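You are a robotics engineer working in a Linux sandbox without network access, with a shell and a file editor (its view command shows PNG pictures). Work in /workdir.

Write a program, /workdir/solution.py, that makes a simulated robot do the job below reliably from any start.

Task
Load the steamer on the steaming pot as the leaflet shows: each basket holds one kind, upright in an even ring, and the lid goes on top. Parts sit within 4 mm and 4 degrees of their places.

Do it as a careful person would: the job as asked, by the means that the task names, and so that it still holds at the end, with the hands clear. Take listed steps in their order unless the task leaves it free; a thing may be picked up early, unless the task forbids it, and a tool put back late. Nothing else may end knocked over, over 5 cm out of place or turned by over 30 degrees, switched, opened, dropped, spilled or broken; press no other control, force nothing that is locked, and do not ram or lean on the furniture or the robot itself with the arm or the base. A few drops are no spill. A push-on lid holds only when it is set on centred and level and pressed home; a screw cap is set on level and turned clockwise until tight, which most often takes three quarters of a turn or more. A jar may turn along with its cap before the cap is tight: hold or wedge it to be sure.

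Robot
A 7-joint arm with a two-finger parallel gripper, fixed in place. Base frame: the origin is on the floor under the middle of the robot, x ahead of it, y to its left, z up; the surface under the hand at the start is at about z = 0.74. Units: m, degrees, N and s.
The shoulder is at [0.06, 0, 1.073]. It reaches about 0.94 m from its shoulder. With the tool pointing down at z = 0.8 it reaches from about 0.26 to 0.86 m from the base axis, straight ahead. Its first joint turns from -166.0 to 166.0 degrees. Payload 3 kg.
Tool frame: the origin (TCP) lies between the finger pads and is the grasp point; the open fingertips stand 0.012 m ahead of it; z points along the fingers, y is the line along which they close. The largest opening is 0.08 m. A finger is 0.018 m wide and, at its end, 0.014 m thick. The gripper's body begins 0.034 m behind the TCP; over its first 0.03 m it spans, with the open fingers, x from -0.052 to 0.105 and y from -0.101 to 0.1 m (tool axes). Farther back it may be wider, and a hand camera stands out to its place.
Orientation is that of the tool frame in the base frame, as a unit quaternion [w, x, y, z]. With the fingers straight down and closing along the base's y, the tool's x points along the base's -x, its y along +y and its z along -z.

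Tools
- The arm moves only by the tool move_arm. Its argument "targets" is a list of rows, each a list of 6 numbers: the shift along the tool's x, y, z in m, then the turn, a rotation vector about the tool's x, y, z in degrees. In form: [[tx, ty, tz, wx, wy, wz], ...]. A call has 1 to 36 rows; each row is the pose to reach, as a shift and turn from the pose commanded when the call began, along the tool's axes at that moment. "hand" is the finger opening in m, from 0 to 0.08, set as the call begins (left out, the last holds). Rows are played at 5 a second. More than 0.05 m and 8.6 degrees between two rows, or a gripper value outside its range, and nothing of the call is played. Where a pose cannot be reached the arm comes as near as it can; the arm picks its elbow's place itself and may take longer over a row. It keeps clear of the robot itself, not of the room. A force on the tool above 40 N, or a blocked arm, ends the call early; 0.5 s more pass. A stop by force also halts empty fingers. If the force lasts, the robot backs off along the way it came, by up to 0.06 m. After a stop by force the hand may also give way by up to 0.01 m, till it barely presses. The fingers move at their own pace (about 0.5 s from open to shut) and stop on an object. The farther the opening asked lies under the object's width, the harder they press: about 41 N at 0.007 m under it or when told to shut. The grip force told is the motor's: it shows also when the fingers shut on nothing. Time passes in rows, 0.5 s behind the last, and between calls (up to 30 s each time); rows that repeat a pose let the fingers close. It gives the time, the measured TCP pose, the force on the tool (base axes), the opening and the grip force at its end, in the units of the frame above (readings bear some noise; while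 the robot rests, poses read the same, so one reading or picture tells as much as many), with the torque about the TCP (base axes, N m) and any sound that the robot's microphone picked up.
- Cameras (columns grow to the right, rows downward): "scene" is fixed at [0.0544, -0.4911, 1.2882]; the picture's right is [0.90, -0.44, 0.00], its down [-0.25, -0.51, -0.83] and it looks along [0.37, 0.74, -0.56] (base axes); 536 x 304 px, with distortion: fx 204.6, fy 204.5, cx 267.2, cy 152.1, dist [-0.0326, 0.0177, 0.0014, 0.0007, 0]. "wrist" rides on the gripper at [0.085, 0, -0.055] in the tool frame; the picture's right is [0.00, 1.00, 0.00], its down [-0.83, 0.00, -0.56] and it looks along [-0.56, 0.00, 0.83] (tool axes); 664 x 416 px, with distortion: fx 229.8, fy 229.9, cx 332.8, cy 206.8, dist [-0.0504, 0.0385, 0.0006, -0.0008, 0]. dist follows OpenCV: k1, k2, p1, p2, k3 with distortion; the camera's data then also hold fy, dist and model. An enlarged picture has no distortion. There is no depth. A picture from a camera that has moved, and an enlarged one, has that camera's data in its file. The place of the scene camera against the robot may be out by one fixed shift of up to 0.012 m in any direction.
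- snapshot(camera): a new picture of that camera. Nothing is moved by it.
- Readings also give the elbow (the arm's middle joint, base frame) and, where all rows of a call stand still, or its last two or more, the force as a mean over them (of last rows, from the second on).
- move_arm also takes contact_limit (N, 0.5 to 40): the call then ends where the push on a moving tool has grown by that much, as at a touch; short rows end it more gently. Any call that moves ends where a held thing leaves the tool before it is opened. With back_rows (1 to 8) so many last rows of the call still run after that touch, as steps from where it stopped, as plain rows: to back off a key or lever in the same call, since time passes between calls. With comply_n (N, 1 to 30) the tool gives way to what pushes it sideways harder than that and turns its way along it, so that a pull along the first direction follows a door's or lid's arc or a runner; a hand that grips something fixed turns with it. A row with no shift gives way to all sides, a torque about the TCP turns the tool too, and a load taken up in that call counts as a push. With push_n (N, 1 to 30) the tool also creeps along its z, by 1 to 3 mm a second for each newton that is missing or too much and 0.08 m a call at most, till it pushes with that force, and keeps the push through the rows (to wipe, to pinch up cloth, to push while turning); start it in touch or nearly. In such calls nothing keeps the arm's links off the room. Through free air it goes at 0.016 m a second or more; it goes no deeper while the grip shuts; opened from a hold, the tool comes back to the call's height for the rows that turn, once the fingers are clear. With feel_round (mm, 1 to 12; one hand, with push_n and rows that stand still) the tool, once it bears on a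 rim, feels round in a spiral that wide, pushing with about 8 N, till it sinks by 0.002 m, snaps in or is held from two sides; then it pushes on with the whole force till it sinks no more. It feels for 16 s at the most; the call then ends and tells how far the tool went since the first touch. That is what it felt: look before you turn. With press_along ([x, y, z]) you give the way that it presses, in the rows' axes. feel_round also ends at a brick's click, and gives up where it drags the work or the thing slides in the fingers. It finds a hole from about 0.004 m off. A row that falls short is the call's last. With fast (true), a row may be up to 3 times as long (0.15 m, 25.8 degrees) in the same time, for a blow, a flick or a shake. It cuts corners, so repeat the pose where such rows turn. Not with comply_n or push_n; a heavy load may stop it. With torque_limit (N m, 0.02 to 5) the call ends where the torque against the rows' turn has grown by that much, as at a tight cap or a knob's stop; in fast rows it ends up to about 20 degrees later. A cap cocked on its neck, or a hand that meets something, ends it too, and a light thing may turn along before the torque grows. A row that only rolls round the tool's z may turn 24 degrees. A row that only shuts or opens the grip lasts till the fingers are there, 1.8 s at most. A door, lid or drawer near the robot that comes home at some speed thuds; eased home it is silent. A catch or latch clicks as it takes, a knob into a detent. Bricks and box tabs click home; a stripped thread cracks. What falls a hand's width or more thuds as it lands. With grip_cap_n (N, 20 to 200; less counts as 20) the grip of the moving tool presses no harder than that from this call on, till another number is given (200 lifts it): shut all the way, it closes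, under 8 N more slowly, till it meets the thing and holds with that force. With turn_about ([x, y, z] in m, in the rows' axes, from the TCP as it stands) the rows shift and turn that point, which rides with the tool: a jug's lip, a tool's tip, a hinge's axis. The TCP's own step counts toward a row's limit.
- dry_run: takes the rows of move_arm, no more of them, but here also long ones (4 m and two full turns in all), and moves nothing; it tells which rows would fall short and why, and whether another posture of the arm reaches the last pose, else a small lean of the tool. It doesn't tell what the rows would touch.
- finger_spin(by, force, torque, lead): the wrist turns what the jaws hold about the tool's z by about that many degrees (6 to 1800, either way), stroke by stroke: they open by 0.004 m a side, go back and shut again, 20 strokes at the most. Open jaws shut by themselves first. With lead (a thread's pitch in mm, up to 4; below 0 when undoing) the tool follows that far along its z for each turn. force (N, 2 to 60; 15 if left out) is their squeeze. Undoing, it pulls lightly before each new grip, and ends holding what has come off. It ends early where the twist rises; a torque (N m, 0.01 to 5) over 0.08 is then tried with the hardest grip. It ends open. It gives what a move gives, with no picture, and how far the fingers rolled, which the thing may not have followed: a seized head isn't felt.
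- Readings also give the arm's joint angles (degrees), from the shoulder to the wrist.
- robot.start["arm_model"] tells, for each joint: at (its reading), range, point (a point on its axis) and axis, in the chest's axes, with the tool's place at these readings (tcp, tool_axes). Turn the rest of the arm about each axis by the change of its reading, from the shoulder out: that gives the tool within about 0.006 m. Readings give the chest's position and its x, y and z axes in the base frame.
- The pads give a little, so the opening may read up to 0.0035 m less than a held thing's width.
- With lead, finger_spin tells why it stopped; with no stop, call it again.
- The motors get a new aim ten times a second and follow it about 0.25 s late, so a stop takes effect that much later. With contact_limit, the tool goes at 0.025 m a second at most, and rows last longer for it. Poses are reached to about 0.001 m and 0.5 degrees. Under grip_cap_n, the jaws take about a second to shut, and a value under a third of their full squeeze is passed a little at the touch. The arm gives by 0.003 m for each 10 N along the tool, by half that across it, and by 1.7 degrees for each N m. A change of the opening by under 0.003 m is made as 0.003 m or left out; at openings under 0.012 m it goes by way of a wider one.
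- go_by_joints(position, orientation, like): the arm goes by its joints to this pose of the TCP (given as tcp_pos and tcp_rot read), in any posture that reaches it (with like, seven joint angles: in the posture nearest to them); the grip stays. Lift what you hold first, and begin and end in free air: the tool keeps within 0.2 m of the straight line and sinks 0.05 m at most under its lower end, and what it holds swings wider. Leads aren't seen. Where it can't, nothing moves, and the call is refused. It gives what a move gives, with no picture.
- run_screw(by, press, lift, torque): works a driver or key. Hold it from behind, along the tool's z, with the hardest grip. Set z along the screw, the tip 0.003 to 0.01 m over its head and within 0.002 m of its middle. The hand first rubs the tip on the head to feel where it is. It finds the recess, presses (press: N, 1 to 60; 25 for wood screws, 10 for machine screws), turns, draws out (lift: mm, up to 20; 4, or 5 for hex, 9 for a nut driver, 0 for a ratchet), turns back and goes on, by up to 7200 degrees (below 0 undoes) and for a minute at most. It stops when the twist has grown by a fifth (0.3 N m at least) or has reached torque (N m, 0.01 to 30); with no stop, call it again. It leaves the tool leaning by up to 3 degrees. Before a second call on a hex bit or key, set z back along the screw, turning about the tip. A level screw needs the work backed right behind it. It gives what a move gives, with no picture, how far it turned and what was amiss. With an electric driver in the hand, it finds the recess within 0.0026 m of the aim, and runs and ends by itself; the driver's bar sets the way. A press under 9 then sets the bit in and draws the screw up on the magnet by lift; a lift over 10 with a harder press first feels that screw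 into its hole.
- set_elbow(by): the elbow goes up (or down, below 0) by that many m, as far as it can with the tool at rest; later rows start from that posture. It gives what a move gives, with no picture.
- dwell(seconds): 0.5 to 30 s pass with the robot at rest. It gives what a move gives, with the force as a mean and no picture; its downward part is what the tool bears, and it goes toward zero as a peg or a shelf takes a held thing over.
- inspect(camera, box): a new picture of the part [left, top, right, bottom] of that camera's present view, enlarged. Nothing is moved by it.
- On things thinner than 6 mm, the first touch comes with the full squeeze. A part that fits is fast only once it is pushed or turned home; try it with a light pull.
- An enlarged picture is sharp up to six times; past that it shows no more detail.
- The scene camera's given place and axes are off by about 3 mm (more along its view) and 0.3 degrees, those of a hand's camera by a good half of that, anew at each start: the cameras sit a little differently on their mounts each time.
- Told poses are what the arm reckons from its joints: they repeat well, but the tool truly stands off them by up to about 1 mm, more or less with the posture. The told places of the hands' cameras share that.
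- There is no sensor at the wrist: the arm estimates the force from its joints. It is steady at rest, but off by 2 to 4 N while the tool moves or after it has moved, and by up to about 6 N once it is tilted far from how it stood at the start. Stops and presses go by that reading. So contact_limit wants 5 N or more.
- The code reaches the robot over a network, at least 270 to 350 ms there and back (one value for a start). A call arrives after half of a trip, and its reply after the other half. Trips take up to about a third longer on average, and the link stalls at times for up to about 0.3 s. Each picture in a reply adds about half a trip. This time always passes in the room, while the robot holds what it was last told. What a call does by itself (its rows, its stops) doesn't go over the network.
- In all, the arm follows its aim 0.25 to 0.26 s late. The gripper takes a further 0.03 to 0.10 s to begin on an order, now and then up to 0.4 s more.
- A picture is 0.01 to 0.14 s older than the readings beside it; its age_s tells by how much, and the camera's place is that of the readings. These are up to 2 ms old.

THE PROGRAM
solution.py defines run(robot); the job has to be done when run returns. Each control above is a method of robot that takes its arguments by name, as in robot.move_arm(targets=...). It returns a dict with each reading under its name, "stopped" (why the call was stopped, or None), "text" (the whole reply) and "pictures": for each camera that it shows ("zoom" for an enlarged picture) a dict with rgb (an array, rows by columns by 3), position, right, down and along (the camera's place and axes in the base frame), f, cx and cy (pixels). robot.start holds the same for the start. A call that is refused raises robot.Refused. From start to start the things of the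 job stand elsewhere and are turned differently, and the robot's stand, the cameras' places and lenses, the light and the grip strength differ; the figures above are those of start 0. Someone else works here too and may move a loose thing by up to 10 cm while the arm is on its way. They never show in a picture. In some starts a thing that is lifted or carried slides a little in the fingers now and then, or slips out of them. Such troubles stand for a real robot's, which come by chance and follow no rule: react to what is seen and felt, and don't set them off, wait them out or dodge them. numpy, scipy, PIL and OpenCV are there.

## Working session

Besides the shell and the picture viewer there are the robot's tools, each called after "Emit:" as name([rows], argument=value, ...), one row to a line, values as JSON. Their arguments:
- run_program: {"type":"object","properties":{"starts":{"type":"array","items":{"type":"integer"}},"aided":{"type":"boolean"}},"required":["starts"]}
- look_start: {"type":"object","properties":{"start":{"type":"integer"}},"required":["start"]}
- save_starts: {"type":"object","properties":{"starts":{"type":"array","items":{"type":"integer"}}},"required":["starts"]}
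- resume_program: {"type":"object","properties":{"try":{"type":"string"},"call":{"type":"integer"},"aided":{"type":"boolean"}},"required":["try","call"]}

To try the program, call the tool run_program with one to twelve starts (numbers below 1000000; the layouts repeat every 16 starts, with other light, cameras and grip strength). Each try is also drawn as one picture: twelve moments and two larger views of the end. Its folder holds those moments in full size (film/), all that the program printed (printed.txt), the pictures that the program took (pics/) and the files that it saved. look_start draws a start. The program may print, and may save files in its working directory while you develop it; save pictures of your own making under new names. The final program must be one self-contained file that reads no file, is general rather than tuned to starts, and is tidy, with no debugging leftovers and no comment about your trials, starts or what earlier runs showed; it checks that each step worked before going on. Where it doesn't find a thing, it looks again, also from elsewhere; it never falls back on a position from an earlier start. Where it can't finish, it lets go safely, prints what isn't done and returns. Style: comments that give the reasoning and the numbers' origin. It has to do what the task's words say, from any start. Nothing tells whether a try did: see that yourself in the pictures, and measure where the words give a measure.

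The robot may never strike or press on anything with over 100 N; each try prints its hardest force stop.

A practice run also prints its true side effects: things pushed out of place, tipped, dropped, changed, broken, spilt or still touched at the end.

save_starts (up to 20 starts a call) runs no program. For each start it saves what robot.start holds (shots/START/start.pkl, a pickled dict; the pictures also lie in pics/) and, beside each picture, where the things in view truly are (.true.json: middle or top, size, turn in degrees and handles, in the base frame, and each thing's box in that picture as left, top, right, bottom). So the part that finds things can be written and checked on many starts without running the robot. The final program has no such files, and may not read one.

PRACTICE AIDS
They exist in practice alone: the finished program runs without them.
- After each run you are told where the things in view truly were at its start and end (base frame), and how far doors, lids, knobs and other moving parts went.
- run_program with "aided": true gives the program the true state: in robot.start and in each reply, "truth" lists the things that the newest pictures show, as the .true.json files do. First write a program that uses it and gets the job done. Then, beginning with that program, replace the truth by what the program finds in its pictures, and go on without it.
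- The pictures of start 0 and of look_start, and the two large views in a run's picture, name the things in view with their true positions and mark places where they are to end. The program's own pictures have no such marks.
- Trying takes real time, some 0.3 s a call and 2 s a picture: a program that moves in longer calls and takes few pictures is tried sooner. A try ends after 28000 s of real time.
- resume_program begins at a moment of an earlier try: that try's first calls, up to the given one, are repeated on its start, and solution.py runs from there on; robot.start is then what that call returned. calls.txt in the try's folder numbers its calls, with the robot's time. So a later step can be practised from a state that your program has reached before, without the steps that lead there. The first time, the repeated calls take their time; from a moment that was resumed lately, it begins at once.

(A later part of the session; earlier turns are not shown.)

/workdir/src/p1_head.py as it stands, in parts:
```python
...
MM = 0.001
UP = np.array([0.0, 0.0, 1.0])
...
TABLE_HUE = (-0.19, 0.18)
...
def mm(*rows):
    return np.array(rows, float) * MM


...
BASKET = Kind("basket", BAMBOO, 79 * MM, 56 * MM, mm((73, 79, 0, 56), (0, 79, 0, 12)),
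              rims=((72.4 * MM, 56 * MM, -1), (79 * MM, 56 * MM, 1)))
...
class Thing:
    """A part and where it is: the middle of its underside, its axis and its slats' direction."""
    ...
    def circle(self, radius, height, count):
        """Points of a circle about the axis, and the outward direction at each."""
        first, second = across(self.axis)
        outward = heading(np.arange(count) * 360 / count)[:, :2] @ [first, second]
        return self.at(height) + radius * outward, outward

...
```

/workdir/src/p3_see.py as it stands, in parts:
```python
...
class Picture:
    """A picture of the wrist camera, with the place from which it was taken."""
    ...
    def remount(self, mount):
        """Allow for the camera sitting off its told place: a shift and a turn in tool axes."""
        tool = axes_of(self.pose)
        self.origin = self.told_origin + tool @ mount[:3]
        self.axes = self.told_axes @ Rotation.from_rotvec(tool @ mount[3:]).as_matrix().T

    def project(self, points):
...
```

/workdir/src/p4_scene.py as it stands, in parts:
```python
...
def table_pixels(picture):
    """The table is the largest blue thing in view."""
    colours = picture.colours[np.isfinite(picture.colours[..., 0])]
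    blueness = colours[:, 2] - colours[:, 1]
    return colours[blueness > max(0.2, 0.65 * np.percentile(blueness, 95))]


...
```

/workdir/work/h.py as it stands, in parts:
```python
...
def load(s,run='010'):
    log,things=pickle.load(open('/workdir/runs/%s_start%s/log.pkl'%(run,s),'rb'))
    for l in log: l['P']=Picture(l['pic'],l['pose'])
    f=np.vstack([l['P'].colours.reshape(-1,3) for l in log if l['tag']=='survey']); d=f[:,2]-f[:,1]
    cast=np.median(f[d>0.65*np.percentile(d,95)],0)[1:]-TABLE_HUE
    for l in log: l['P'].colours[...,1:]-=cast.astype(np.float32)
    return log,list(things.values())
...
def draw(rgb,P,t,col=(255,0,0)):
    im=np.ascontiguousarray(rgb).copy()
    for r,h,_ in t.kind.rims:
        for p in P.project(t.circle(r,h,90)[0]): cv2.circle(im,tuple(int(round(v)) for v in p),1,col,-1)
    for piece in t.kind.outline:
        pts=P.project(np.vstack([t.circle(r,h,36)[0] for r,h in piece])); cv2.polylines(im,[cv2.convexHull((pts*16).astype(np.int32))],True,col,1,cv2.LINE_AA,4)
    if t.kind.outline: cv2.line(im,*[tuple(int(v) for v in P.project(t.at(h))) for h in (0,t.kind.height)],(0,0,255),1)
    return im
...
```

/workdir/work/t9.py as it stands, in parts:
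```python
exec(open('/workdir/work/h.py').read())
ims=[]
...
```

```bash
cd /workdir && sed -n 111,200p runs/011_start4/dev.txt | cut -c1-330; ls runs/011_start4/pics | head -8; ls runs/011_start4/pics | wc -l; sed -n 1,12p runs/011_start4/calls.txt | cut -c1-200; cat work/vis0.py; cat work/show.py; cat work/h.py
```

```text
 962.2 c498 p178 RING [-2.4  0.1 -0.7] t0
 969.7 c502 p180 measure white  [447.7 191.  750.6] tilt 0.1 turn 0.0 ag 0.79  | err [0.7 0.1 0.6] true tilt 0 yaw -49.0
 973.1 c505 p181  confirm [ 0.   0.2 -0.3] ag 1.00
 976.5 c507 p182  confirm [ 0.9  1.2 -0.5] ag 0.83
 978.8 c509 p182 STOP stopped in row 1: the held thing left the tool; the commanded pose is now the measured one goal [447.7 191.2 816.6  44.5   0.    0. ] at [446.5 192.3 766.7  44.7   0.1   0.6] [52.6, 23.8, -19.5, 145.8, 35.4, 14.5, -44.6] [-2.9, 0.1, 0.0] "time: 978.8\ntcp_pos: [0.4465, 0.1923, 0.7667]\ntcp_rot: [-0.003, -0.
 978.8 c509 p182 SETBACK the arm stopped: stopped in row 1: the held thing left the tool; the commanded pose is now the measured one ag 0.83
 988.3 c515 p182  let go [451.2 214.7 768.9  58.9   0.    0. ] white  [452.9 215.3 752.1] tilt 1.9 turn 0.0  | err [1.  0.8 2.1] true tilt 0 yaw -35.0
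1045.2 c543 p194 SURVEY h 740.0 mount [-0.9 -1.   2.3] pot [320.9 399.4 740. ] tilt 0.0 turn -46.5  | err [-0.1  0.4  0. ] true tilt 0 yaw -46.0 
   l(-72,656)0.92 b(60,484)0.73 b(188,836)0.65 w(408,56)0.82 w(368,112)0.78 w(452,216)0.77 w(1096,88)0.66 w(1096,-104)0.49 g(620,252)0.93 g(556,320)0.92 g(356,192)0.90 g(184,328)0.50 y(452,108)0.89 y(544,184)0.81 y(540,100)0.77 y(316,140)0.75 y(672,432)0.60 59208
1053.1 c547 p196 measure basket [321.2 398.7 792.1] tilt 0.7 turn -45.8 ag 0.93  | err [0.1 0.1 0.1] true tilt 0 yaw -46.0
1053.1 c547 p196 RING [-2.3 -0.  -0.1] t0
1059.5 c551 p198 measure white  [360.  398.6 804.2] tilt 0.2 turn 0.0 ag 0.57  | err [0.  0.6 0.2] true tilt 0 yaw -83.0
1067.2 c554 p199  confirm [ 0.8 -0.  -0. ] ag 1.00
1070.6 c556 p200  confirm [ 1.3 -0.2 -0.5] ag 0.85
1074.3 c558 p200  took [359.6 398.6 820.1  -3.5  -5.    0. ] open 48 gap 36.6 F 2.7 mid [-1.7  0.   2.8] J [58.8, 10.9, -4.8, 139.9, -7.5, 26.9, 64.3]
1075.5 c560 p201  held: mid [-3.  -0.2  4.5] axis [  0.9  -2.5 -57.2] white  [360.8 400.  854.4] tilt 6.4 turn 0.0 ag 0.69 F 2.7  | err [ 3.1  0.3 -1.7] true tilt 0 yaw -80.0
1082.6 c564 p201  let go [358.8 398.6 825.4  -0.6  -5.    0. ] white  [363.7 398.9 807.4] tilt 6.4 turn 0.0  | err [ 3.  -0.7  3.3] true tilt 0 yaw -79.0
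1089.8 c568 p203 measure basket [321.3 398.8 792.2] tilt 1.0 turn -45.8 ag 0.88  | err [0.  0.2 0.2] true tilt 0 yaw -46.0
1089.8 c568 p203 RING [-3.8  0.5 -0.8] t0
1096.5 c572 p205 measure white  [358.8 399.  804.4] tilt 0.1 turn 0.0 ag 0.57  | err [-0.2  0.   0.4] true tilt 0 yaw -79.0
1103.1 c575 p206  confirm [ 0.5 -0.1 -0.2] ag 1.00
1106.5 c577 p207  confirm [ 1.3 -0.1 -0.7] ag 0.93
1110.2 c579 p207  took [358.8 399.  820.4  -1.6   0.    0. ] open 48 gap 36.6 F 2.7 mid [-1.7 -0.   3.2] J [55.9, 11.5, -2.6, 137.9, 0.3, 30.7, 54.7]
1111.3 c581 p208  held: mid [-1.7  0.3  4. ] axis [  1.8  -1.7 -57.2] white  [362.2 399.2 855.6] tilt 2.5 turn 0.0 ag 0.68 F 2.7  | err [ 1.6 -0.2 -1.4] true tilt 0 yaw -78.0
1118.8 c585 p208  let go [360.5 398.1 824.3  -0.5   0.    0. ] white  [363.  398.8 805.9] tilt 2.5 turn 0.0  | err [2.4 0.4 1.9] true tilt 0 yaw -78.0
1126.0 c589 p210 measure basket [321.4 398.9 792.3] tilt 0.6 turn -45.8 ag 0.94  | err [0.2 0.2 0.3] true tilt 0 yaw -46.0
1126.0 c589 p210 RING [-2.2 -0.3 -0.4] t0
1132.8 c593 p212 measure white  [360.3 398.3 804.5] tilt 0.1 turn 0.0 ag 0.57  | err [0.3 0.3 0.5] true tilt 0 yaw -78.0
1139.7 c596 p213  confirm [ 0.5 -0.1 -0.4] ag 1.00
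1143.1 c598 p214  confirm [ 1.3 -0.  -0.3] ag 0.96
1145.8 c600 p214 STOP stopped in row 1: the held thing left the tool; the commanded pose is now the measured one goal [360.8 398.2 870.5  -1.1   0.    0. ] at [359.9 398.8 831.2  -1.1  -0.3  -0.5] [54.7, 17.3, -1.5, 137.3, 0.0, 25.5, 54.3] [-4.2, 1.5, -0.8] "time: 1145.8\ntcp_pos: [0.3599, 0.3988, 0.8312]\ntcp_rot: [0.003, 0.01,
1145.8 c600 p214 SETBACK the arm stopped: stopped in row 1: the held thing left the tool; the commanded pose is now the measured one ag 0.96
1157.8 c606 p214  let go [266.1 603.6 759.3  11.    0.    0. ] white  [267.8 603.7 742.2] tilt 2.3 turn 0.0  | err [1.5 0.9 2.2] true tilt 0 yaw -66.0
1216.9 c636 p227 SURVEY h 740.0 mount [-0.9 -1.   2.3] pot [320.9 399.4 740. ] tilt 0.0 turn -46.5  | err [-0.1  0.4  0. ] true tilt 0 yaw -46.0 
   l(-76,656)0.91 b(68,484)0.82 b(180,840)0.65 w(264,604)0.83 w(408,56)0.79 w(448,216)0.73 w(368,116)0.72 g(556,320)0.92 g(620,252)0.92 g(356,192)0.91 g(180,328)0.48 y(452,108)0.88 y(544,184)0.83 y(540,100)0.82 y(316,144)0.75 y(672,428)0.57 y(1096,-620)0.53 70463
1226.3 c641 p229 measure basket [321.  398.9 792. ] tilt 0.3 turn -45.8 ag 0.97  | err [ 0.1 -0.   0. ] true tilt 0 yaw -46.0
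1226.3 c641 p229 RING 
1234.5 c645 p231 measure white  [266.3 603.6 740.4] tilt 0.1 turn 0.0 ag 1.00  | err [-0.7  0.7  0.4] true tilt 0 yaw -66.0
1239.2 c648 p232  confirm [0.2 0.1 0.1] ag 1.00
1242.5 c650 p233  confirm [ 0.1 -0.1 -0.4] ag 0.97
1246.1 c652 p233  took [266.3 603.7 756.4   0.4   0.    0. ] open 56 gap 37.6 F 2.6 mid [ 0.2 -0.   2.5] J [55.4, 38.6, 16.3, 106.3, -16.7, 37.3, 81.2]
1249.9 c654 p234  held: mid [-1.7  0.5  3.9] axis [  4.   -0.1 -57.2] white  [364.9 399.  853.8] tilt 3.8 turn 0.0 ag 0.67 F 2.5  | err [ 1.9  1.  -1.2] true tilt 0 yaw -67.0
1257.3 c658 p234  let go [360.3 397.9 824.4  -0.7   0.    0. ] white  [363.1 397.9 805.7] tilt 4.0 turn 0.0  | err [2.  0.7 1.6] true tilt 0 yaw -67.0
1264.5 c662 p236 measure basket [321.2 398.8 792.4] tilt 0.9 turn -45.8 ag 0.91  | err [0.1 0.2 0.4] true tilt 0 yaw -46.0
1264.5 c662 p236 RING [-2.6 -0.8 -0.6] t0
1271.3 c666 p238 measure white  [359.9 397.7 804.3] tilt 0.1 turn 0.0 ag 0.56  | err [-0.1  0.7  0.3] true tilt 0 yaw -67.0
1278.5 c669 p239  confirm [ 0.7 -0.1 -0.4] ag 1.00
1281.9 c671 p240  confirm [ 1.3 -0.1 -0.2] ag 0.94
1285.4 c673 p240  took [359.9 397.7 820.3  -1.5   0.    0. ] open 48 gap 37.2 F 2.5 mid [-1.2  0.   2.5] J [40.8, 11.8, 11.6, 137.8, -4.7, 30.7, 57.5]
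1286.6 c675 p241  held: mid [-1.9  0.   3.8] axis [  1.3  -1.8 -57.3] white  [363.  399.5 855.6] tilt 2.2 turn 0.0 ag 0.67 F 2.6  | err [ 1.6  0.  -1.4] true tilt 0 yaw -66.0
1294.1 c679 p241  let go [360.3 398.5 824.2  -0.5   0.    0. ] white  [362.2 398.8 805.6] tilt 2.3 turn 0.0  | err [2.8 0.2 1.6] true tilt 0 yaw -66.0
1301.1 c683 p243 measure basket [321.3 398.9 792.4] tilt 0.9 turn -45.8 ag 0.93  | err [0.1 0.2 0.4] true tilt 0 yaw -46.0
1301.1 c683 p243 RING [-3.4 -0.2 -0.7] t0
1308.0 c687 p245 measure white  [359.2 398.6 804.3] tilt 0.2 turn 0.0 ag 0.60  | err [0.2 0.6 0.3] true tilt 0 yaw -66.0
1316.1 c690 p246  confirm [ 0.6 -0.1 -0.2] ag 1.00
1319.7 c692 p247  confirm [ 0.9 -0.2 -0.2] ag 0.96
1323.5 c694 p247  took [358.8 398.6 820.3  -5.   -5.    0. ] open 48 gap 37.1 F 3.3 mid [-0.6 -0.   2.4] J [49.7, 10.9, 3.9, 139.7, -10.4, 27.3, 67.4]
1324.7 c696 p248  held: mid [-2.3 -0.5  4.8] axis [ -0.   -2.3 -57.3] white  [361.3 399.5 854.2] tilt 5.3 turn 0.0 ag 0.67 F 3.5  | err [ 2.9 -0.1 -1.9] true tilt 1 yaw -62.0
1332.3 c700 p248  let go [359.5 399.  825.8  -0.6  -5.    0. ] white  [363.4 399.1 806.6] tilt 5.3 turn 0.0  | err [ 3.  -0.5  2.5] true tilt 0 yaw -62.0
1339.5 c704 p250 measure basket [321.3 398.7 792.4] tilt 0.9 turn -45.8 ag 0.88  | err [0.1 0.1 0.4] true tilt 0 yaw -46.0
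1339.5 c704 p250 RING [-3.9  0.7 -0.7] t0
1346.2 c708 p252 measure white  [358.6 399.4 804. ] tilt 0.1 turn 0.0 ag 0.54  | err [-0.4  0.4 -0. ] true tilt 0 yaw -62.0
1354.4 c711 p253  confirm [ 0.5 -0.3  0.1] ag 1.00
1357.8 c713 p254  confirm [ 0.7  0.  -0.1] ag 1.00
1361.3 c715 p254  took [358.6 399.4 820.   -1.6   0.    0. ] open 48 gap 37.7 F 1.9 mid [0.2 0.  1.9] J [55.4, 11.6, -2.2, 137.6, 1.6, 30.9, 53.1]
1362.5 c717 p255  held: mid [-0.9  0.5  3. ] axis [  1.7  -1.5 -57.3] white  [364.5 399.6 855. ] tilt 2.1 turn 0.0 ag 0.67 F 2.2  | err [ 2.1  0.1 -1. ] true tilt 0 yaw -61.0
1369.9 c721 p255  let go [361.3 397.8 823.4  -0.5   0.    0. ] white  [362.2 398.7 805.6] tilt 2.5 turn 0.0  | err [1.6 0.3 1.6] true tilt 0 yaw -61.0
1377.0 c725 p257 measure basket [321.2 398.8 792.5] tilt 0.9 turn -45.8 ag 0.90  | err [0.  0.2 0.5] true tilt 0 yaw -46.0
1377.0 c725 p257 RING [-4.5 -0.4 -1. ] t11
1383.8 c729 p259 measure white  [360.  398.  804.4] tilt 0.1 turn 0.0 ag 0.56  | err [-0.   0.   0.4] true tilt 0 yaw -61.0
1391.0 c732 p260  confirm [ 0.6 -0.2 -0.2] ag 1.00
1394.5 c734 p261  confirm [ 0.5  0.  -0.3] ag 0.99
1397.9 c736 p261  took [360.  398.  820.4  -2.6   0.    0. ] open 48 gap 37.4 F 2.7 mid [0.3 0.  2.8] J [55.0, 11.7, -2.0, 137.6, 1.2, 31.0, 54.3]
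1399.1 c738 p262  held: mid [-0.6  0.2  4.5] axis [  1.3  -1.6 -57.3] white  [364.5 399.7 854.9] tilt 1.8 turn 0.0 ag 0.68 F 2.7  | err [ 2.2  0.3 -1.1] true tilt 0 yaw -60.0
1406.5 c742 p262  let go [361.5 398.3 825.   -0.5   0.    0. ] white  [362.2 398.4 806.1] tilt 2.2 turn 0.0  | err [ 1.8 -0.1  2.1] true tilt 0 yaw -59.0
1413.8 c746 p264 measure basket [321.4 398.9 792.4] tilt 0.8 turn -45.8 ag 0.93  | err [0.1 0.1 0.4] true tilt 0 yaw -46.0
1413.8 c746 p264 RING [-2.4 -0.3 -0.5] t0
1421.2 c750 p266 measure white  [452.  214.9 750.4] tilt 0.1 turn 0.0 ag 0.85  | err [ 0.  -0.   0.4] true tilt 0 yaw -35.0
1424.7 c753 p267  confirm [-0.   0.3 -0.2] ag 1.00
1428.2 c755 p268  confirm [ 0.6  0.8 -0.2] ag 0.99
1431.3 c757 p268 SETBACK the fingers missed the white bun ag 0.99
1440.6 c761 p268 STOP fell short goal [ 269.8  519.2 1120.    68.    22.     0. ] at [ 272.6  517.9 1122.7   68.2   21.7    0.5] [73.3, 15.2, -6.7, 88.3, 1.7, 98.3, -1.6] [-0.8, 1.2, 0.0] "time: 1440.6\ntcp_pos: [0.2726, 0.5179, 1.1227]\ntcp_rot: [-0.158, -0.55, 0.814, -0.102]\nforce: [-0.8, 1.2, 0.0]\nwrist_torque: [-0.01, 0.01
1440.6 c761 p268 SETBACK the arm stopped: fell short ag 0.99
1469.2 c776 p274 STOP fell short goal [ 513.1 -393.3 1120.   139.    22.     0. ] at [ 422.7 -438.7 1123.2   69.2   22.    -0.1] [4.2, -4.5, -48.2, 117.4, -27.6, 59.4, -100.4] [-2.3, 1.8, 0.5] "time: 1469.2\ntcp_pos: [0.4227, -0.4387, 1.1232]\ntcp_rot: [-0.157, -0.558, 0.808, -0.109]\nforce: [-2.3, 1.8, 0.5]\nwrist_torque: [-0.1
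1469.2 c776 p274 SETBACK the arm stopped: fell short ag 0.99
000_scene.json
000_scene.png
000_wrist.json
000_wrist.png
005_wrist.json
005_wrist.png
007_wrist.json
007_wrist.png
552
1 1.1 s move_arm
2 2.5 s move_arm
3 6.8 s move_arm
4 7.2 s snapshot
5 10.6 s move_arm
6 10.9 s snapshot
7 14.4 s move_arm
8 14.7 s snapshot
9 18.2 s move_arm
10 18.5 s snapshot
11 21.9 s move_arm
12 22.2 s snapshot
import numpy as np, cv2, json, pickle
class Pic:
    def __init__(s,p):
        s.rgb=np.asarray(p['rgb']); s.o=np.array(p['position'],float); A=np.array([p['right'],p['down'],p['along']],float)
        u,_,v=np.linalg.svd(A); s.A=u@v; s.f=p['f']; s.fy=p.get('fy',s.f); s.c=np.array([p['cx'],p['cy']]); s.k=np.array(p['dist']) if 'dist' in p else np.zeros(5)
    def px(s,P):
        d=(np.asarray(P)-s.o)@s.A.T; x,y=d[...,0]/d[...,2],d[...,1]/d[...,2]; r=x*x+y*y; k=s.k
        g=1+r*(k[0]+r*(k[1]+r*k[4]))
        return np.stack([s.c[0]+s.f*(x*g+2*k[2]*x*y+k[3]*(r+2*x*x)),s.c[1]+s.fy*(y*g+k[2]*(r+2*y*y)+2*k[3]*x*y)],-1)
    def ray(s,uv):
        uv=np.asarray(uv,float); K=np.array([[s.f,0,s.c[0]],[0,s.fy,s.c[1]],[0,0,1]])
        n=cv2.undistortPointsIter(uv.reshape(-1,1,2),K,s.k,None,None,(3,30,1e-9)).reshape(-1,2)
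        d=np.c_[n,np.ones(len(n))]@s.A; return (d/np.linalg.norm(d,axis=1)[:,None]).reshape(uv.shape[:-1]+(3,))
    def hit(s,uv,z):
        d=s.ray(uv); return s.o+d*((z-s.o[2])/d[...,2:])
    def samp(s,P):
        uv=s.px(P).astype(np.float32); return cv2.remap(s.rgb.astype(np.float32),uv[...,0],uv[...,1],cv2.INTER_LINEAR)
def load(path):
    p=json.load(open(path.replace('.png','.json'))); p['rgb']=cv2.imread(path)[:,:,::-1].copy(); return Pic(p)
import cv2,numpy as np
def sheet(ims,cols,w,path='/workdir/work/a.png',rgb=True):
    out=[]
    for im in ims:
        h=int(w*415/664); x=cv2.resize(im,(w,h),interpolation=cv2.INTER_AREA if im.shape[1]>w else cv2.INTER_CUBIC) if abs(im.shape[1]/im.shape[0]-1.6)<.3 else cv2.resize(im,(w,w)); out.append(x)
    while len(out)%cols: out.append(np.zeros_like(out[0]))
    m=np.vstack([np.hstack(out[i:i+cols]) for i in range(0,len(out),cols)])
    cv2.imwrite(path,m[:,:,::-1] if rgb else m)
import sys,pickle,time,glob,os; sys.path.insert(0,'/workdir/work')
from show import sheet
for _f in sorted(glob.glob('/workdir/src/p*.py')): exec(compile(open(_f).read(),_f,'exec'))
np.set_printoptions(precision=2,suppress=True,linewidth=200)
KIND={k:v for k,v in [('steaming pot',POT),('bamboo basket',BASKET),('white bun',WHITE),('round green dumpling',GREEN),('open yellow dumpling',YELLOW)]}
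def load(s,run='010'):
    log,things=pickle.load(open('/workdir/runs/%s_start%s/log.pkl'%(run,s),'rb'))
    for l in log: l['P']=Picture(l['pic'],l['pose'])
    f=np.vstack([l['P'].colours.reshape(-1,3) for l in log if l['tag']=='survey']); d=f[:,2]-f[:,1]
    cast=np.median(f[d>0.65*np.percentile(d,95)],0)[1:]-TABLE_HUE
    for l in log: l['P'].colours[...,1:]-=cast.astype(np.float32)
    return log,list(things.values())
def truth_thing(t):
    k=KIND.get(t['name'],LID); return Thing(k,np.array(t['centre'])-k.height/2*UP,UP.copy(),t['yaw'])
def draw(rgb,P,t,col=(255,0,0)):
    im=np.ascontiguousarray(rgb).copy()
    for r,h,_ in t.kind.rims:
        for p in P.project(t.circle(r,h,90)[0]): cv2.circle(im,tuple(int(round(v)) for v in p),1,col,-1)
    for piece in t.kind.outline:
        pts=P.project(np.vstack([t.circle(r,h,36)[0] for r,h in piece])); cv2.polylines(im,[cv2.convexHull((pts*16).astype(np.int32))],True,col,1,cv2.LINE_AA,4)
    if t.kind.outline: cv2.line(im,*[tuple(int(v) for v in P.project(t.at(h))) for h in (0,t.kind.height)],(0,0,255),1)
    return im
STARTS=[0,1,3,5,6,9,10,14]
```

```bash
cd /workdir && ls runs/011_start2/pics | sed -n 55,70p; python3 -c "
import sys; sys.path.insert(0,'work')
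from show import sheet
import cv2,glob
f=[glob.glob('runs/011_start2/pics/089_*.png')[0],glob.glob('runs/011_start2/pics/085_*.png')[0]]+[glob.glob('runs/011_start4/pics/%s_*.png'%n)[0] for n in ('303','299','315','320')]
ims=[cv2.imread(x) for x in f]; print([i.shape for i in ims])
import numpy as np
def fitin(im,w=520,h=440):
    s=min(w/im.shape[1],h/im.shape[0]); x=cv2.resize(im,None,fx=s,fy=s,interpolation=cv2.INTER_AREA); o=np.zeros((h,w,3),np.uint8); o[:x.shape[0],:x.shape[1]]=x[:h,:w]; return o
ims=[fitin(i) for i in ims]
cv2.imwrite('work/a.png',np.vstack([np.hstack(ims[:3]),np.hstack(ims[3:])]))
"
```

```text
088_zoom.json
088_zoom.png
099_zoom.json
099_zoom.png
102_zoom.json
102_zoom.png
105_zoom.json
105_zoom.png
107_zoom.json
107_zoom.png
112_zoom.json
112_zoom.png
121_zoom.json
121_zoom.png
125_zoom.json
125_zoom.pngTraceback (most recent call last):
  File "<string>", line 5, in <module>
    f=[glob.glob('runs/011_start2/pics/089_*.png')[0],glob.glob('runs/011_start2/pics/085_*.png')[0]]+[glob.glob('runs/011_start4/pics/%s_*.png'%n)[0] for n in ('303','299','315','320')]
       ~~~~~~~~~~~~~~~~~~~~~~~~~~~~~~~~~~~~~~~~~~~^^^
IndexError: list index out of range
```

View /workdir/work/a.png

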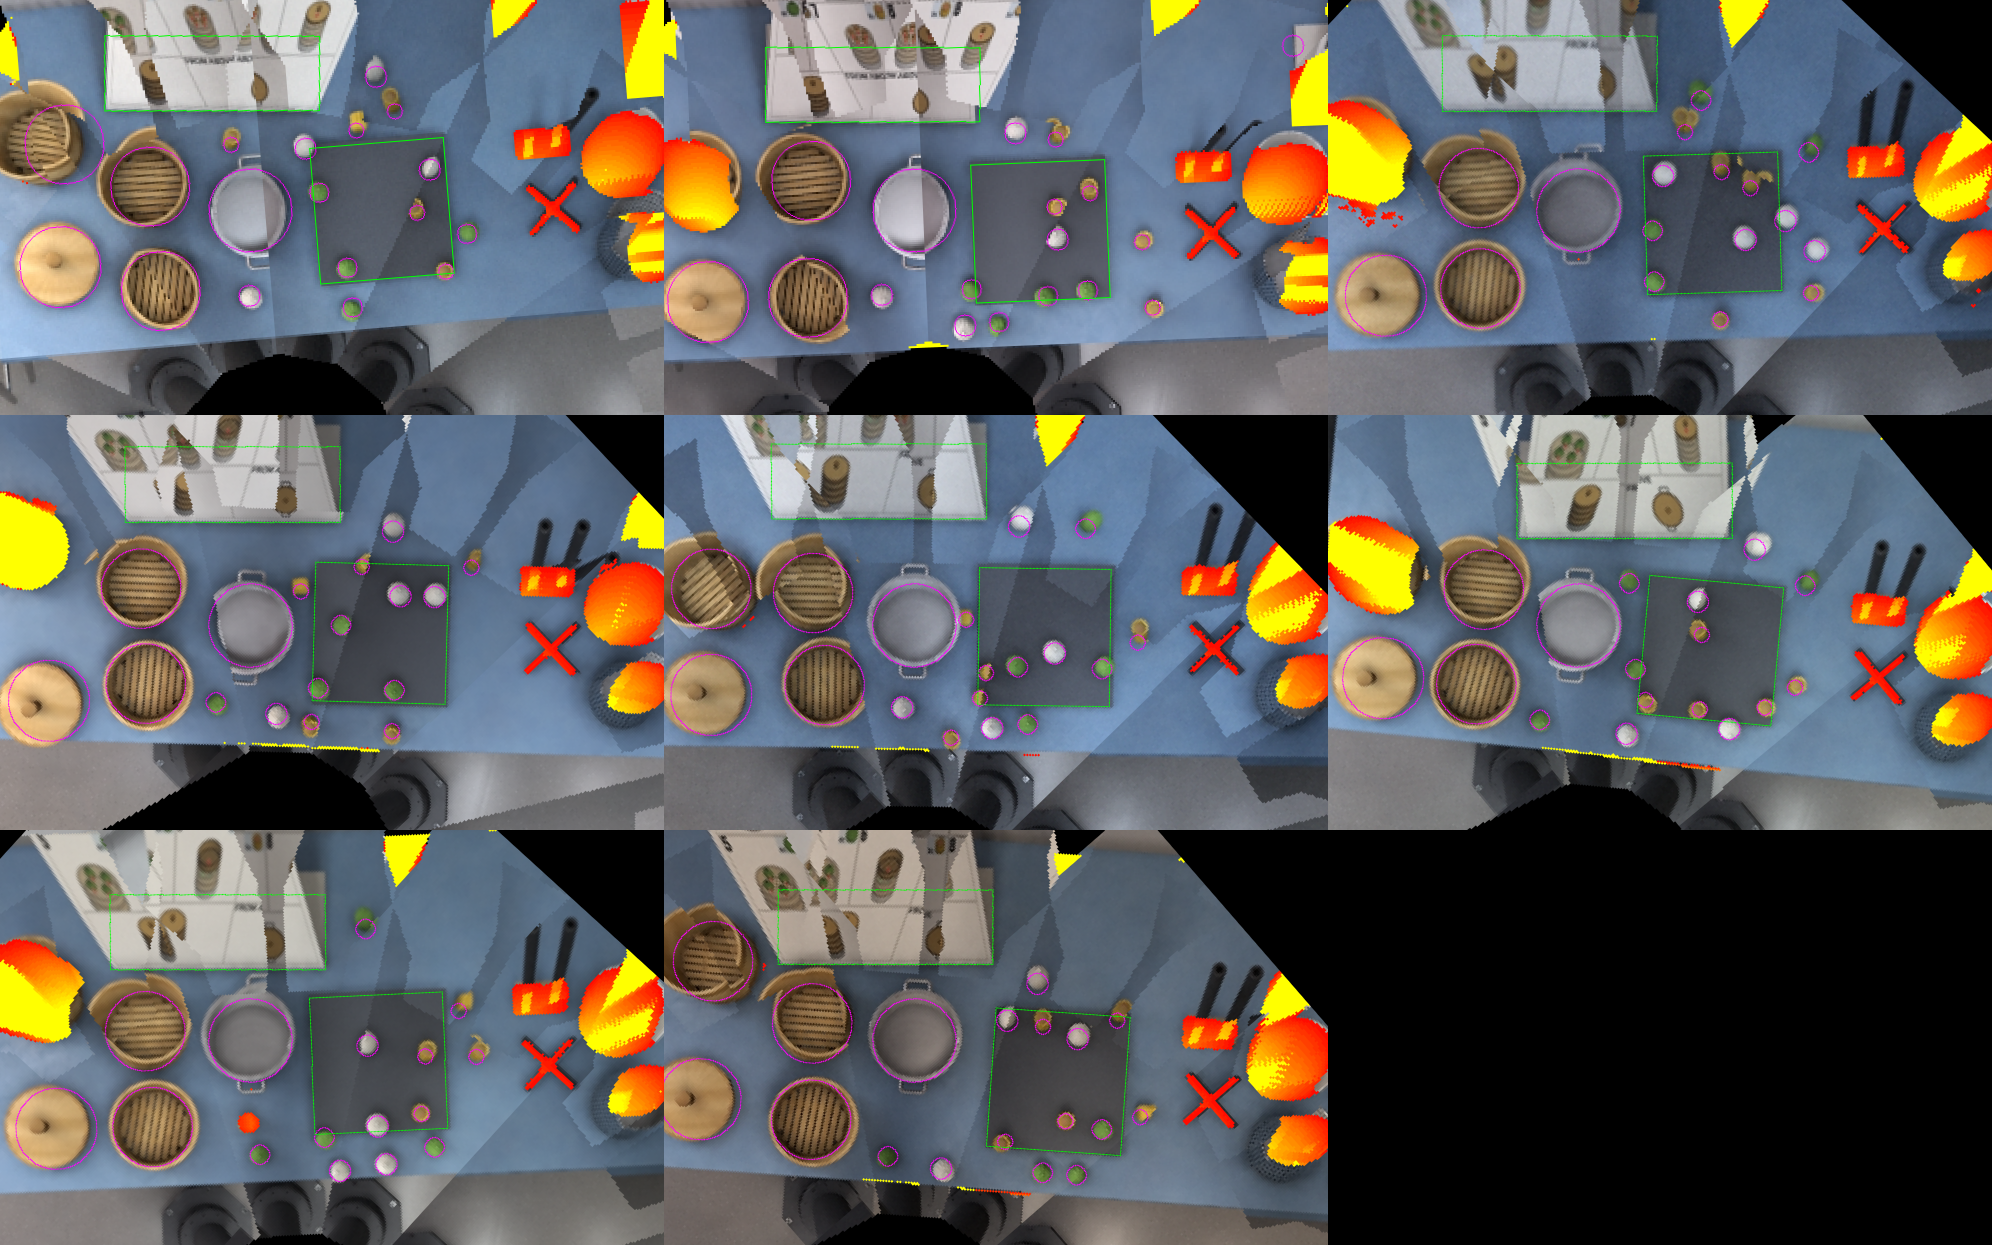

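```bash
cd /workdir && cat > work/pv.py <<'EOF'
import sys,cv2,glob,numpy as np
def pics(run):
    f=sorted(glob.glob('/workdir/runs/%s/pics/*.png'%run),key=lambda x:int(x.split('/')[-1].split('_')[0]))
    return [x for x in f if not x.split('/')[-1].startswith('000')]
def fitin(im,w,h):
    s=min(w/im.shape[1],h/im.shape[0]); x=cv2.resize(im,None,fx=s,fy=s,interpolation=cv2.INTER_AREA); o=np.zeros((h,w,3),np.uint8); x=x[:h,:w]; o[:x.shape[0],:x.shape[1]]=x; return o
def grid(ims,cols=3,w=480,h=400,path='/workdir/work/a.png'):
    ims=[fitin(i,w,h) for i in ims]
    while len(ims)%cols: ims.append(np.zeros_like(ims[0]))
    cv2.imwrite(path,np.vstack([np.hstack(ims[i:i+cols]) for i in range(0,len(ims),cols)]))
if __name__=='__main__':
    ims=[]
    for a in sys.argv[1:]:
        run,ns=a.split(':'); P=pics(run)
        ims+=[cv2.imread(P[int(n)-1]) for n in ns.split(',')]
    print([i.shape for i in ims]); grid(ims)
EOF
python3 work/pv.py 011_start2:31,30 011_start4:110,109,114,119; ls runs/011_start4/pics/*.png | wc -l
```

```text
[(415, 664, 3), (415, 664, 3), (415, 664, 3), (415, 664, 3), (415, 664, 3), (415, 664, 3)]
276
```

View /workdir/work/a.png

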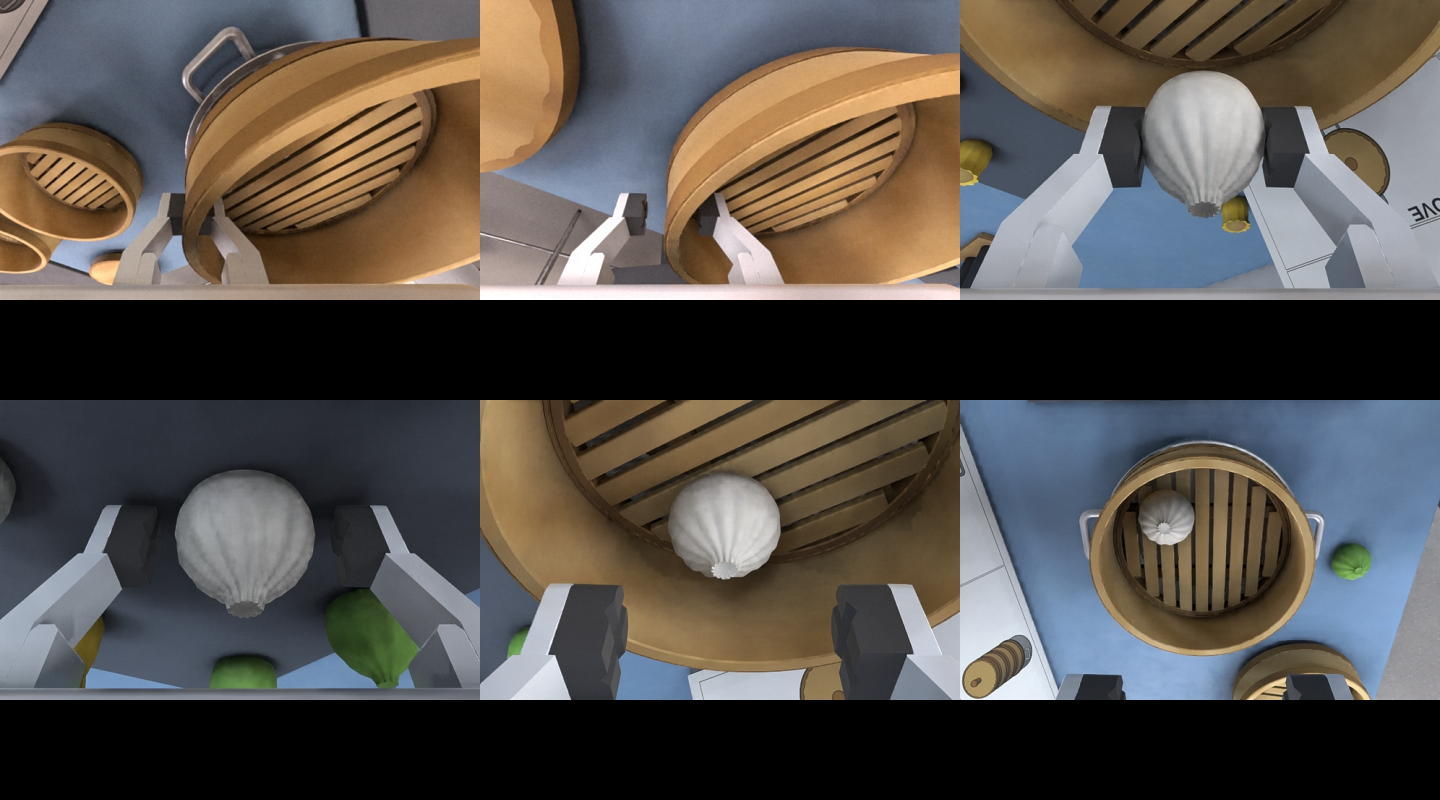

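```bash
cd /workdir && cat runs/011_start2/pics/088_zoom.json; echo; grep -c set_elbow runs/011_start*/calls.txt; grep -o "out of reach.*" runs/011_start2/dev.txt | head -2; for r in runs/00[2-8]*; do echo $r; grep -i -E "gap|grip" $r/printed.txt | cut -c1-170 | head -14; done | head -90
```

```text
{"position": [0.4352, 0.2432, 0.8152], "right": [-0.9254, -0.3791, 0.0018], "down": [-0.2935, 0.7195, 0.6294], "along": [-0.24, 0.5818, -0.7771], "f": 456.9, "cx": 335.2, "cy": -4.5, "age_s": 0.045}
runs/011_start2/calls.txt:2
runs/011_start4/calls.txt:16
out of reach, approached as far as the arm can: row 10 (row 10: joint 1 at its end (1 is at the shoulder); short by 0.013 m and 1.0 degrees)\njoin'
out of reach, approached as far as the arm can: row 1 (row 1: joint 1 at its end (1 is at the shoulder); short by 0.013 m and 0.0 degrees)\njoints '
runs/002_start1
runs/003_start1
finger_gap: 0.0799
grip_force: 0.1
dict_keys(['stopped', 'text', 'time', 'tcp_pos', 'tcp_rot', 'force', 'wrist_torque', 'finger_gap', 'grip_force', 'joint angles', 'elbow', "joints allow a turn about the t
runs/004_start1
runs/005_start1
white down 7.3 [0.3947, 0.0867, 0.7557] F [1.1, -0.5, 0.5] gap 0.0699 grip 0.0 None []
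white ask 0.0430 11.3 [0.3945, 0.0866, 0.7561] F [1.1, -0.5, 0.5] gap 0.0429 grip 0.0 None []
white ask 0.0420 14.9 [0.3945, 0.0866, 0.7561] F [1.0, -0.4, 0.5] gap 0.0421 grip 0.1 None []
white ask 0.0410 18.4 [0.3945, 0.0866, 0.7561] F [1.1, -0.5, 0.6] gap 0.041 grip 0.4 None []
white ask 0.0400 22.0 [0.3945, 0.0866, 0.7561] F [1.0, -0.5, 0.5] gap 0.0405 grip 0.4 None []
lift 23.7 [0.3935, 0.0871, 0.8055] F [1.6, -1.2, -2.2] gap 0.0405 grip 0.7 None []
down 26.0 [0.3945, 0.0866, 0.7559] F [-0.1, -0.5, 1.7] gap 0.0405 grip 1.0 None []
open 27.7 [0.3939, 0.0876, 0.756] F [-0.1, -0.8, 1.7] gap 0.0605 grip 0.0 None []
green down 35.8 [0.3784, -0.2429, 0.7643] F [2.1, -0.4, -0.5] gap 0.0705 grip 0.0 None []
green ask 0.0390 39.9 [0.3782, -0.243, 0.7647] F [1.9, -0.7, -0.6] gap 0.0394 grip 0.2 None []
green ask 0.0380 43.5 [0.3782, -0.2431, 0.7647] F [1.9, -0.7, -0.6] gap 0.0383 grip 0.0 None []
green ask 0.0370 51.7 [0.3782, -0.2431, 0.7647] F [2.1, -0.7, -0.6] gap 0.0375 grip 0.3 None []
green ask 0.0360 55.5 [0.3782, -0.2431, 0.7647] F [2.0, -0.7, -0.6] gap 0.0348 grip 1.7 None []
lift 57.1 [0.3781, -0.2422, 0.8144] F [1.4, 0.1, -1.4] gap 0.0348 grip 2.0 None []
runs/006_start1
white down 8.5 [0.394, 0.087, 0.7562] F [0.3, 0.0, 0.5] T [0.19, -0.05, 0.01] gap 0.0699 grip 0.0 None []
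white ask 0.0390 11.5 [0.3939, 0.0866, 0.7562] F [0.2, -0.2, 0.5] T [0.17, -0.01, 0.0] gap 0.0397 grip 1.0 None []
white ask 0.0370 14.6 [0.3939, 0.0866, 0.7562] F [0.3, -0.1, 0.7] T [0.19, 0.0, -0.01] gap 0.0378 grip 1.8 None []
white ask 0.0350 17.0 [0.3939, 0.0866, 0.7562] F [0.2, -0.1, 0.5] T [0.16, -0.02, 0.0] gap 0.0367 grip 4.1 None []
open 18.3 [0.3939, 0.0866, 0.7562] F [0.2, -0.1, 0.5] T [0.17, -0.01, -0.01] gap 0.0597 grip 0.0 None []
yellow down 28.2 [0.3485, -0.4511, 0.7567] F [0.7, -1.3, 1.0] T [0.28, 0.04, 0.02] gap 0.0697 grip 0.0 None []
yellow ask 0.0280 31.4 [0.3484, -0.4509, 0.7564] F [0.5, -1.8, 1.2] T [0.29, -0.04, 0.02] gap 0.0286 grip 2.4 None []
yellow ask 0.0260 34.0 [0.3485, -0.4508, 0.7565] F [0.5, -1.7, 1.4] T [0.3, -0.05, 0.02] gap 0.0273 grip 4.2 None []
open 35.2 [0.3484, -0.4508, 0.7565] F [0.5, -1.8, 0.9] T [0.3, -0.06, 0.02] gap 0.0602 grip 0.0 None []
at basket 48.5 [0.5472, 0.2242, 0.7811] F [0.8, -0.8, -0.8] T [0.21, -0.03, 0.14] gap 0.0402 grip 0.0 None []
grip 50.0 [0.5471, 0.224, 0.7811] F [1.1, -1.2, -0.6] T [0.25, -0.13, 0.08] gap 0.0057 grip 25.0 None []
lift 53.1 [0.5465, 0.224, 1.0001] F [1.3, -0.1, -1.1] T [0.11, 0.02, -0.08] gap 0.0057 grip 25.4 None []
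set 76.6 [0.4806, 0.0181, 0.8341] F [0.0, -1.3, -0.8] T [0.19, -0.01, -0.07] gap 0.0051 grip 24.8 stopped in row 7: the force on the tool changed by as much as was asked;
open 78.5 [0.4805, 0.0181, 0.834] F [0.5, -0.6, 0.1] T [0.18, -0.06, -0.03] gap 0.03 grip 0.0 None []
runs/007_start4
finger_gap: 0.0801
grip_force: 0.1
finger_gap: 0.0801
grip_force: 0.0
finger_gap: 0.0801
grip_force: 0.0
runs/007_start6
runs/008_start1
white 10.1 [0.4932, -0.269, 0.766] F [0.8, -0.2, 0.5] gap 0.0378 grip 2.0  []
over floor 31.5 [0.4379, 0.2311, 0.7708] F [0.5, -0.5, 0.1] gap 0.0378 grip 1.7  []
open 32.8 [0.4379, 0.231, 0.7707] F [0.5, -0.5, 0.4] gap 0.0456 grip 0.0  []
green 44.7 [0.3869, -0.3227, 0.7653] F [1.4, -0.9, 0.0] gap 0.0346 grip 2.6  []
over floor 60.1 [0.3557, 0.2312, 0.7709] F [1.2, -2.9, -0.3] gap 0.0346 grip 1.4  []
open 61.4 [0.3555, 0.231, 0.7706] F [0.9, -3.2, -0.1] gap 0.0424 grip 0.1  []
yellow 73.6 [0.5537, -0.2622, 0.7665] F [1.4, -0.1, 0.6] gap 0.0286 grip 1.7  []
over floor 90.7 [0.3969, 0.2719, 0.7704] F [1.2, -0.5, -0.7] gap 0.0286 grip 1.7  []
open 92.0 [0.3969, 0.272, 0.7704] F [0.9, -0.6, -0.5] gap 0.0367 grip 0.0  []
knob 117.4 [0.3951, 0.4435, 0.7839] F [-1.0, -1.2, 6.1] gap 0.0597 grip 0.1  []
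knob 118.9 [0.3953, 0.4437, 0.785] F [-0.1, -1.4, 6.8] gap 0.0278 grip 24.9  []
lid set 139.5 [0.3967, 0.2312, 0.8328] F [1.3, 0.8, 1.9] gap 0.0278 grip 25.2 stopped in row 6: the force on []grep: runs/002_start1/printed.txt: No such file or directory
```

```bash
cd /workdir && cat > work/r.py <<'EOF'
exec(open('/workdir/work/h.py').read())
import json,re
from pv import pics,grid
def data(path):
    p=json.load(open(path.replace('.png','.json'))); p['rgb']=cv2.imread(path)[:,:,::-1].copy(); return p
class Run:
    def __init__(s,name,mount=np.zeros(6)):
        s.name=name; s.files=pics(name); s.mount=np.array(mount)
        d=data('/workdir/runs/%s/pics/000_wrist.png'%name)
        s.place=np.array([.085,0,-.055]); a=np.radians(34); 
        s.cam=np.array([[0,1,0],[-np.cos(a),0,-np.sin(a)],[-np.sin(a),0,np.cos(a)]])
        s.cast=0
        t=np.vstack([table_pixels(Picture(data(f),np.zeros(6))) for f in s.files[:6]])
        s.cast=np.r_[0,np.median(t[:,1:],0)-TABLE_HUE].astype(np.float32)
    def pic(s,n,pose):
        d=data(s.files[n-1]); P=Picture(d,np.array(pose,float)*[MM,MM,MM,1,1,1]); P.remount(s.mount); P.colours-=s.cast; P.rgb=d['rgb']; return P
EOF
cat > work/t10.py <<'EOF'
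exec(open('/workdir/work/r.py').read())
R=Run('011_start2',np.r_[mm(-3.1,.9,1.5),0,0,0])
ims=[]
for n,foot,yaw,tyaw in [(30,(126,517,740),260,32),(31,(350.2,448.4,821),185,-40)]:
    P=R.pic(n,[0,0,0,yaw,0,0]); t=Thing(BASKET,mm(*foot),UP,tyaw)
    im=draw(P.rgb,P,t)
    for r,h,c in [(73,12,(0,255,0)),(79,42,(0,0,255)),(79,8,(0,255,255))]:
        for p in P.project(t.circle(r*MM,h*MM,120)[0]): cv2.circle(im,tuple(int(round(v)) for v in p),1,c,-1)
    ims.append(im[:,:,::-1])
grid(ims,2,900,563)
EOF
python3 work/t10.py; python3 - <<'EOF'
import json,glob,collections
c=collections.Counter()
for f in glob.glob('/workdir/shots/*/pics/*wrist.true.json')+glob.glob('/workdir/shots/*/pics/*scene.true.json'):
    d=json.load(open(f)); d=d if isinstance(d,list) else d.get('things',d)
    for t in d:
        if t.get('tilt',0)==0: c[t['name'],tuple(t.get('size',()))]+=1
for k,v in sorted(c.items()): print(k,v)
EOF
```

```text
('bamboo basket', (0.158, 0.158, 0.056)) 216
('open yellow dumpling', (0.031, 0.031, 0.031)) 262
('round green dumpling', (0.038, 0.038, 0.029)) 258
('steaming pot', (0.164, 0.212, 0.06)) 72
('white bun', (0.042, 0.042, 0.032)) 264
```

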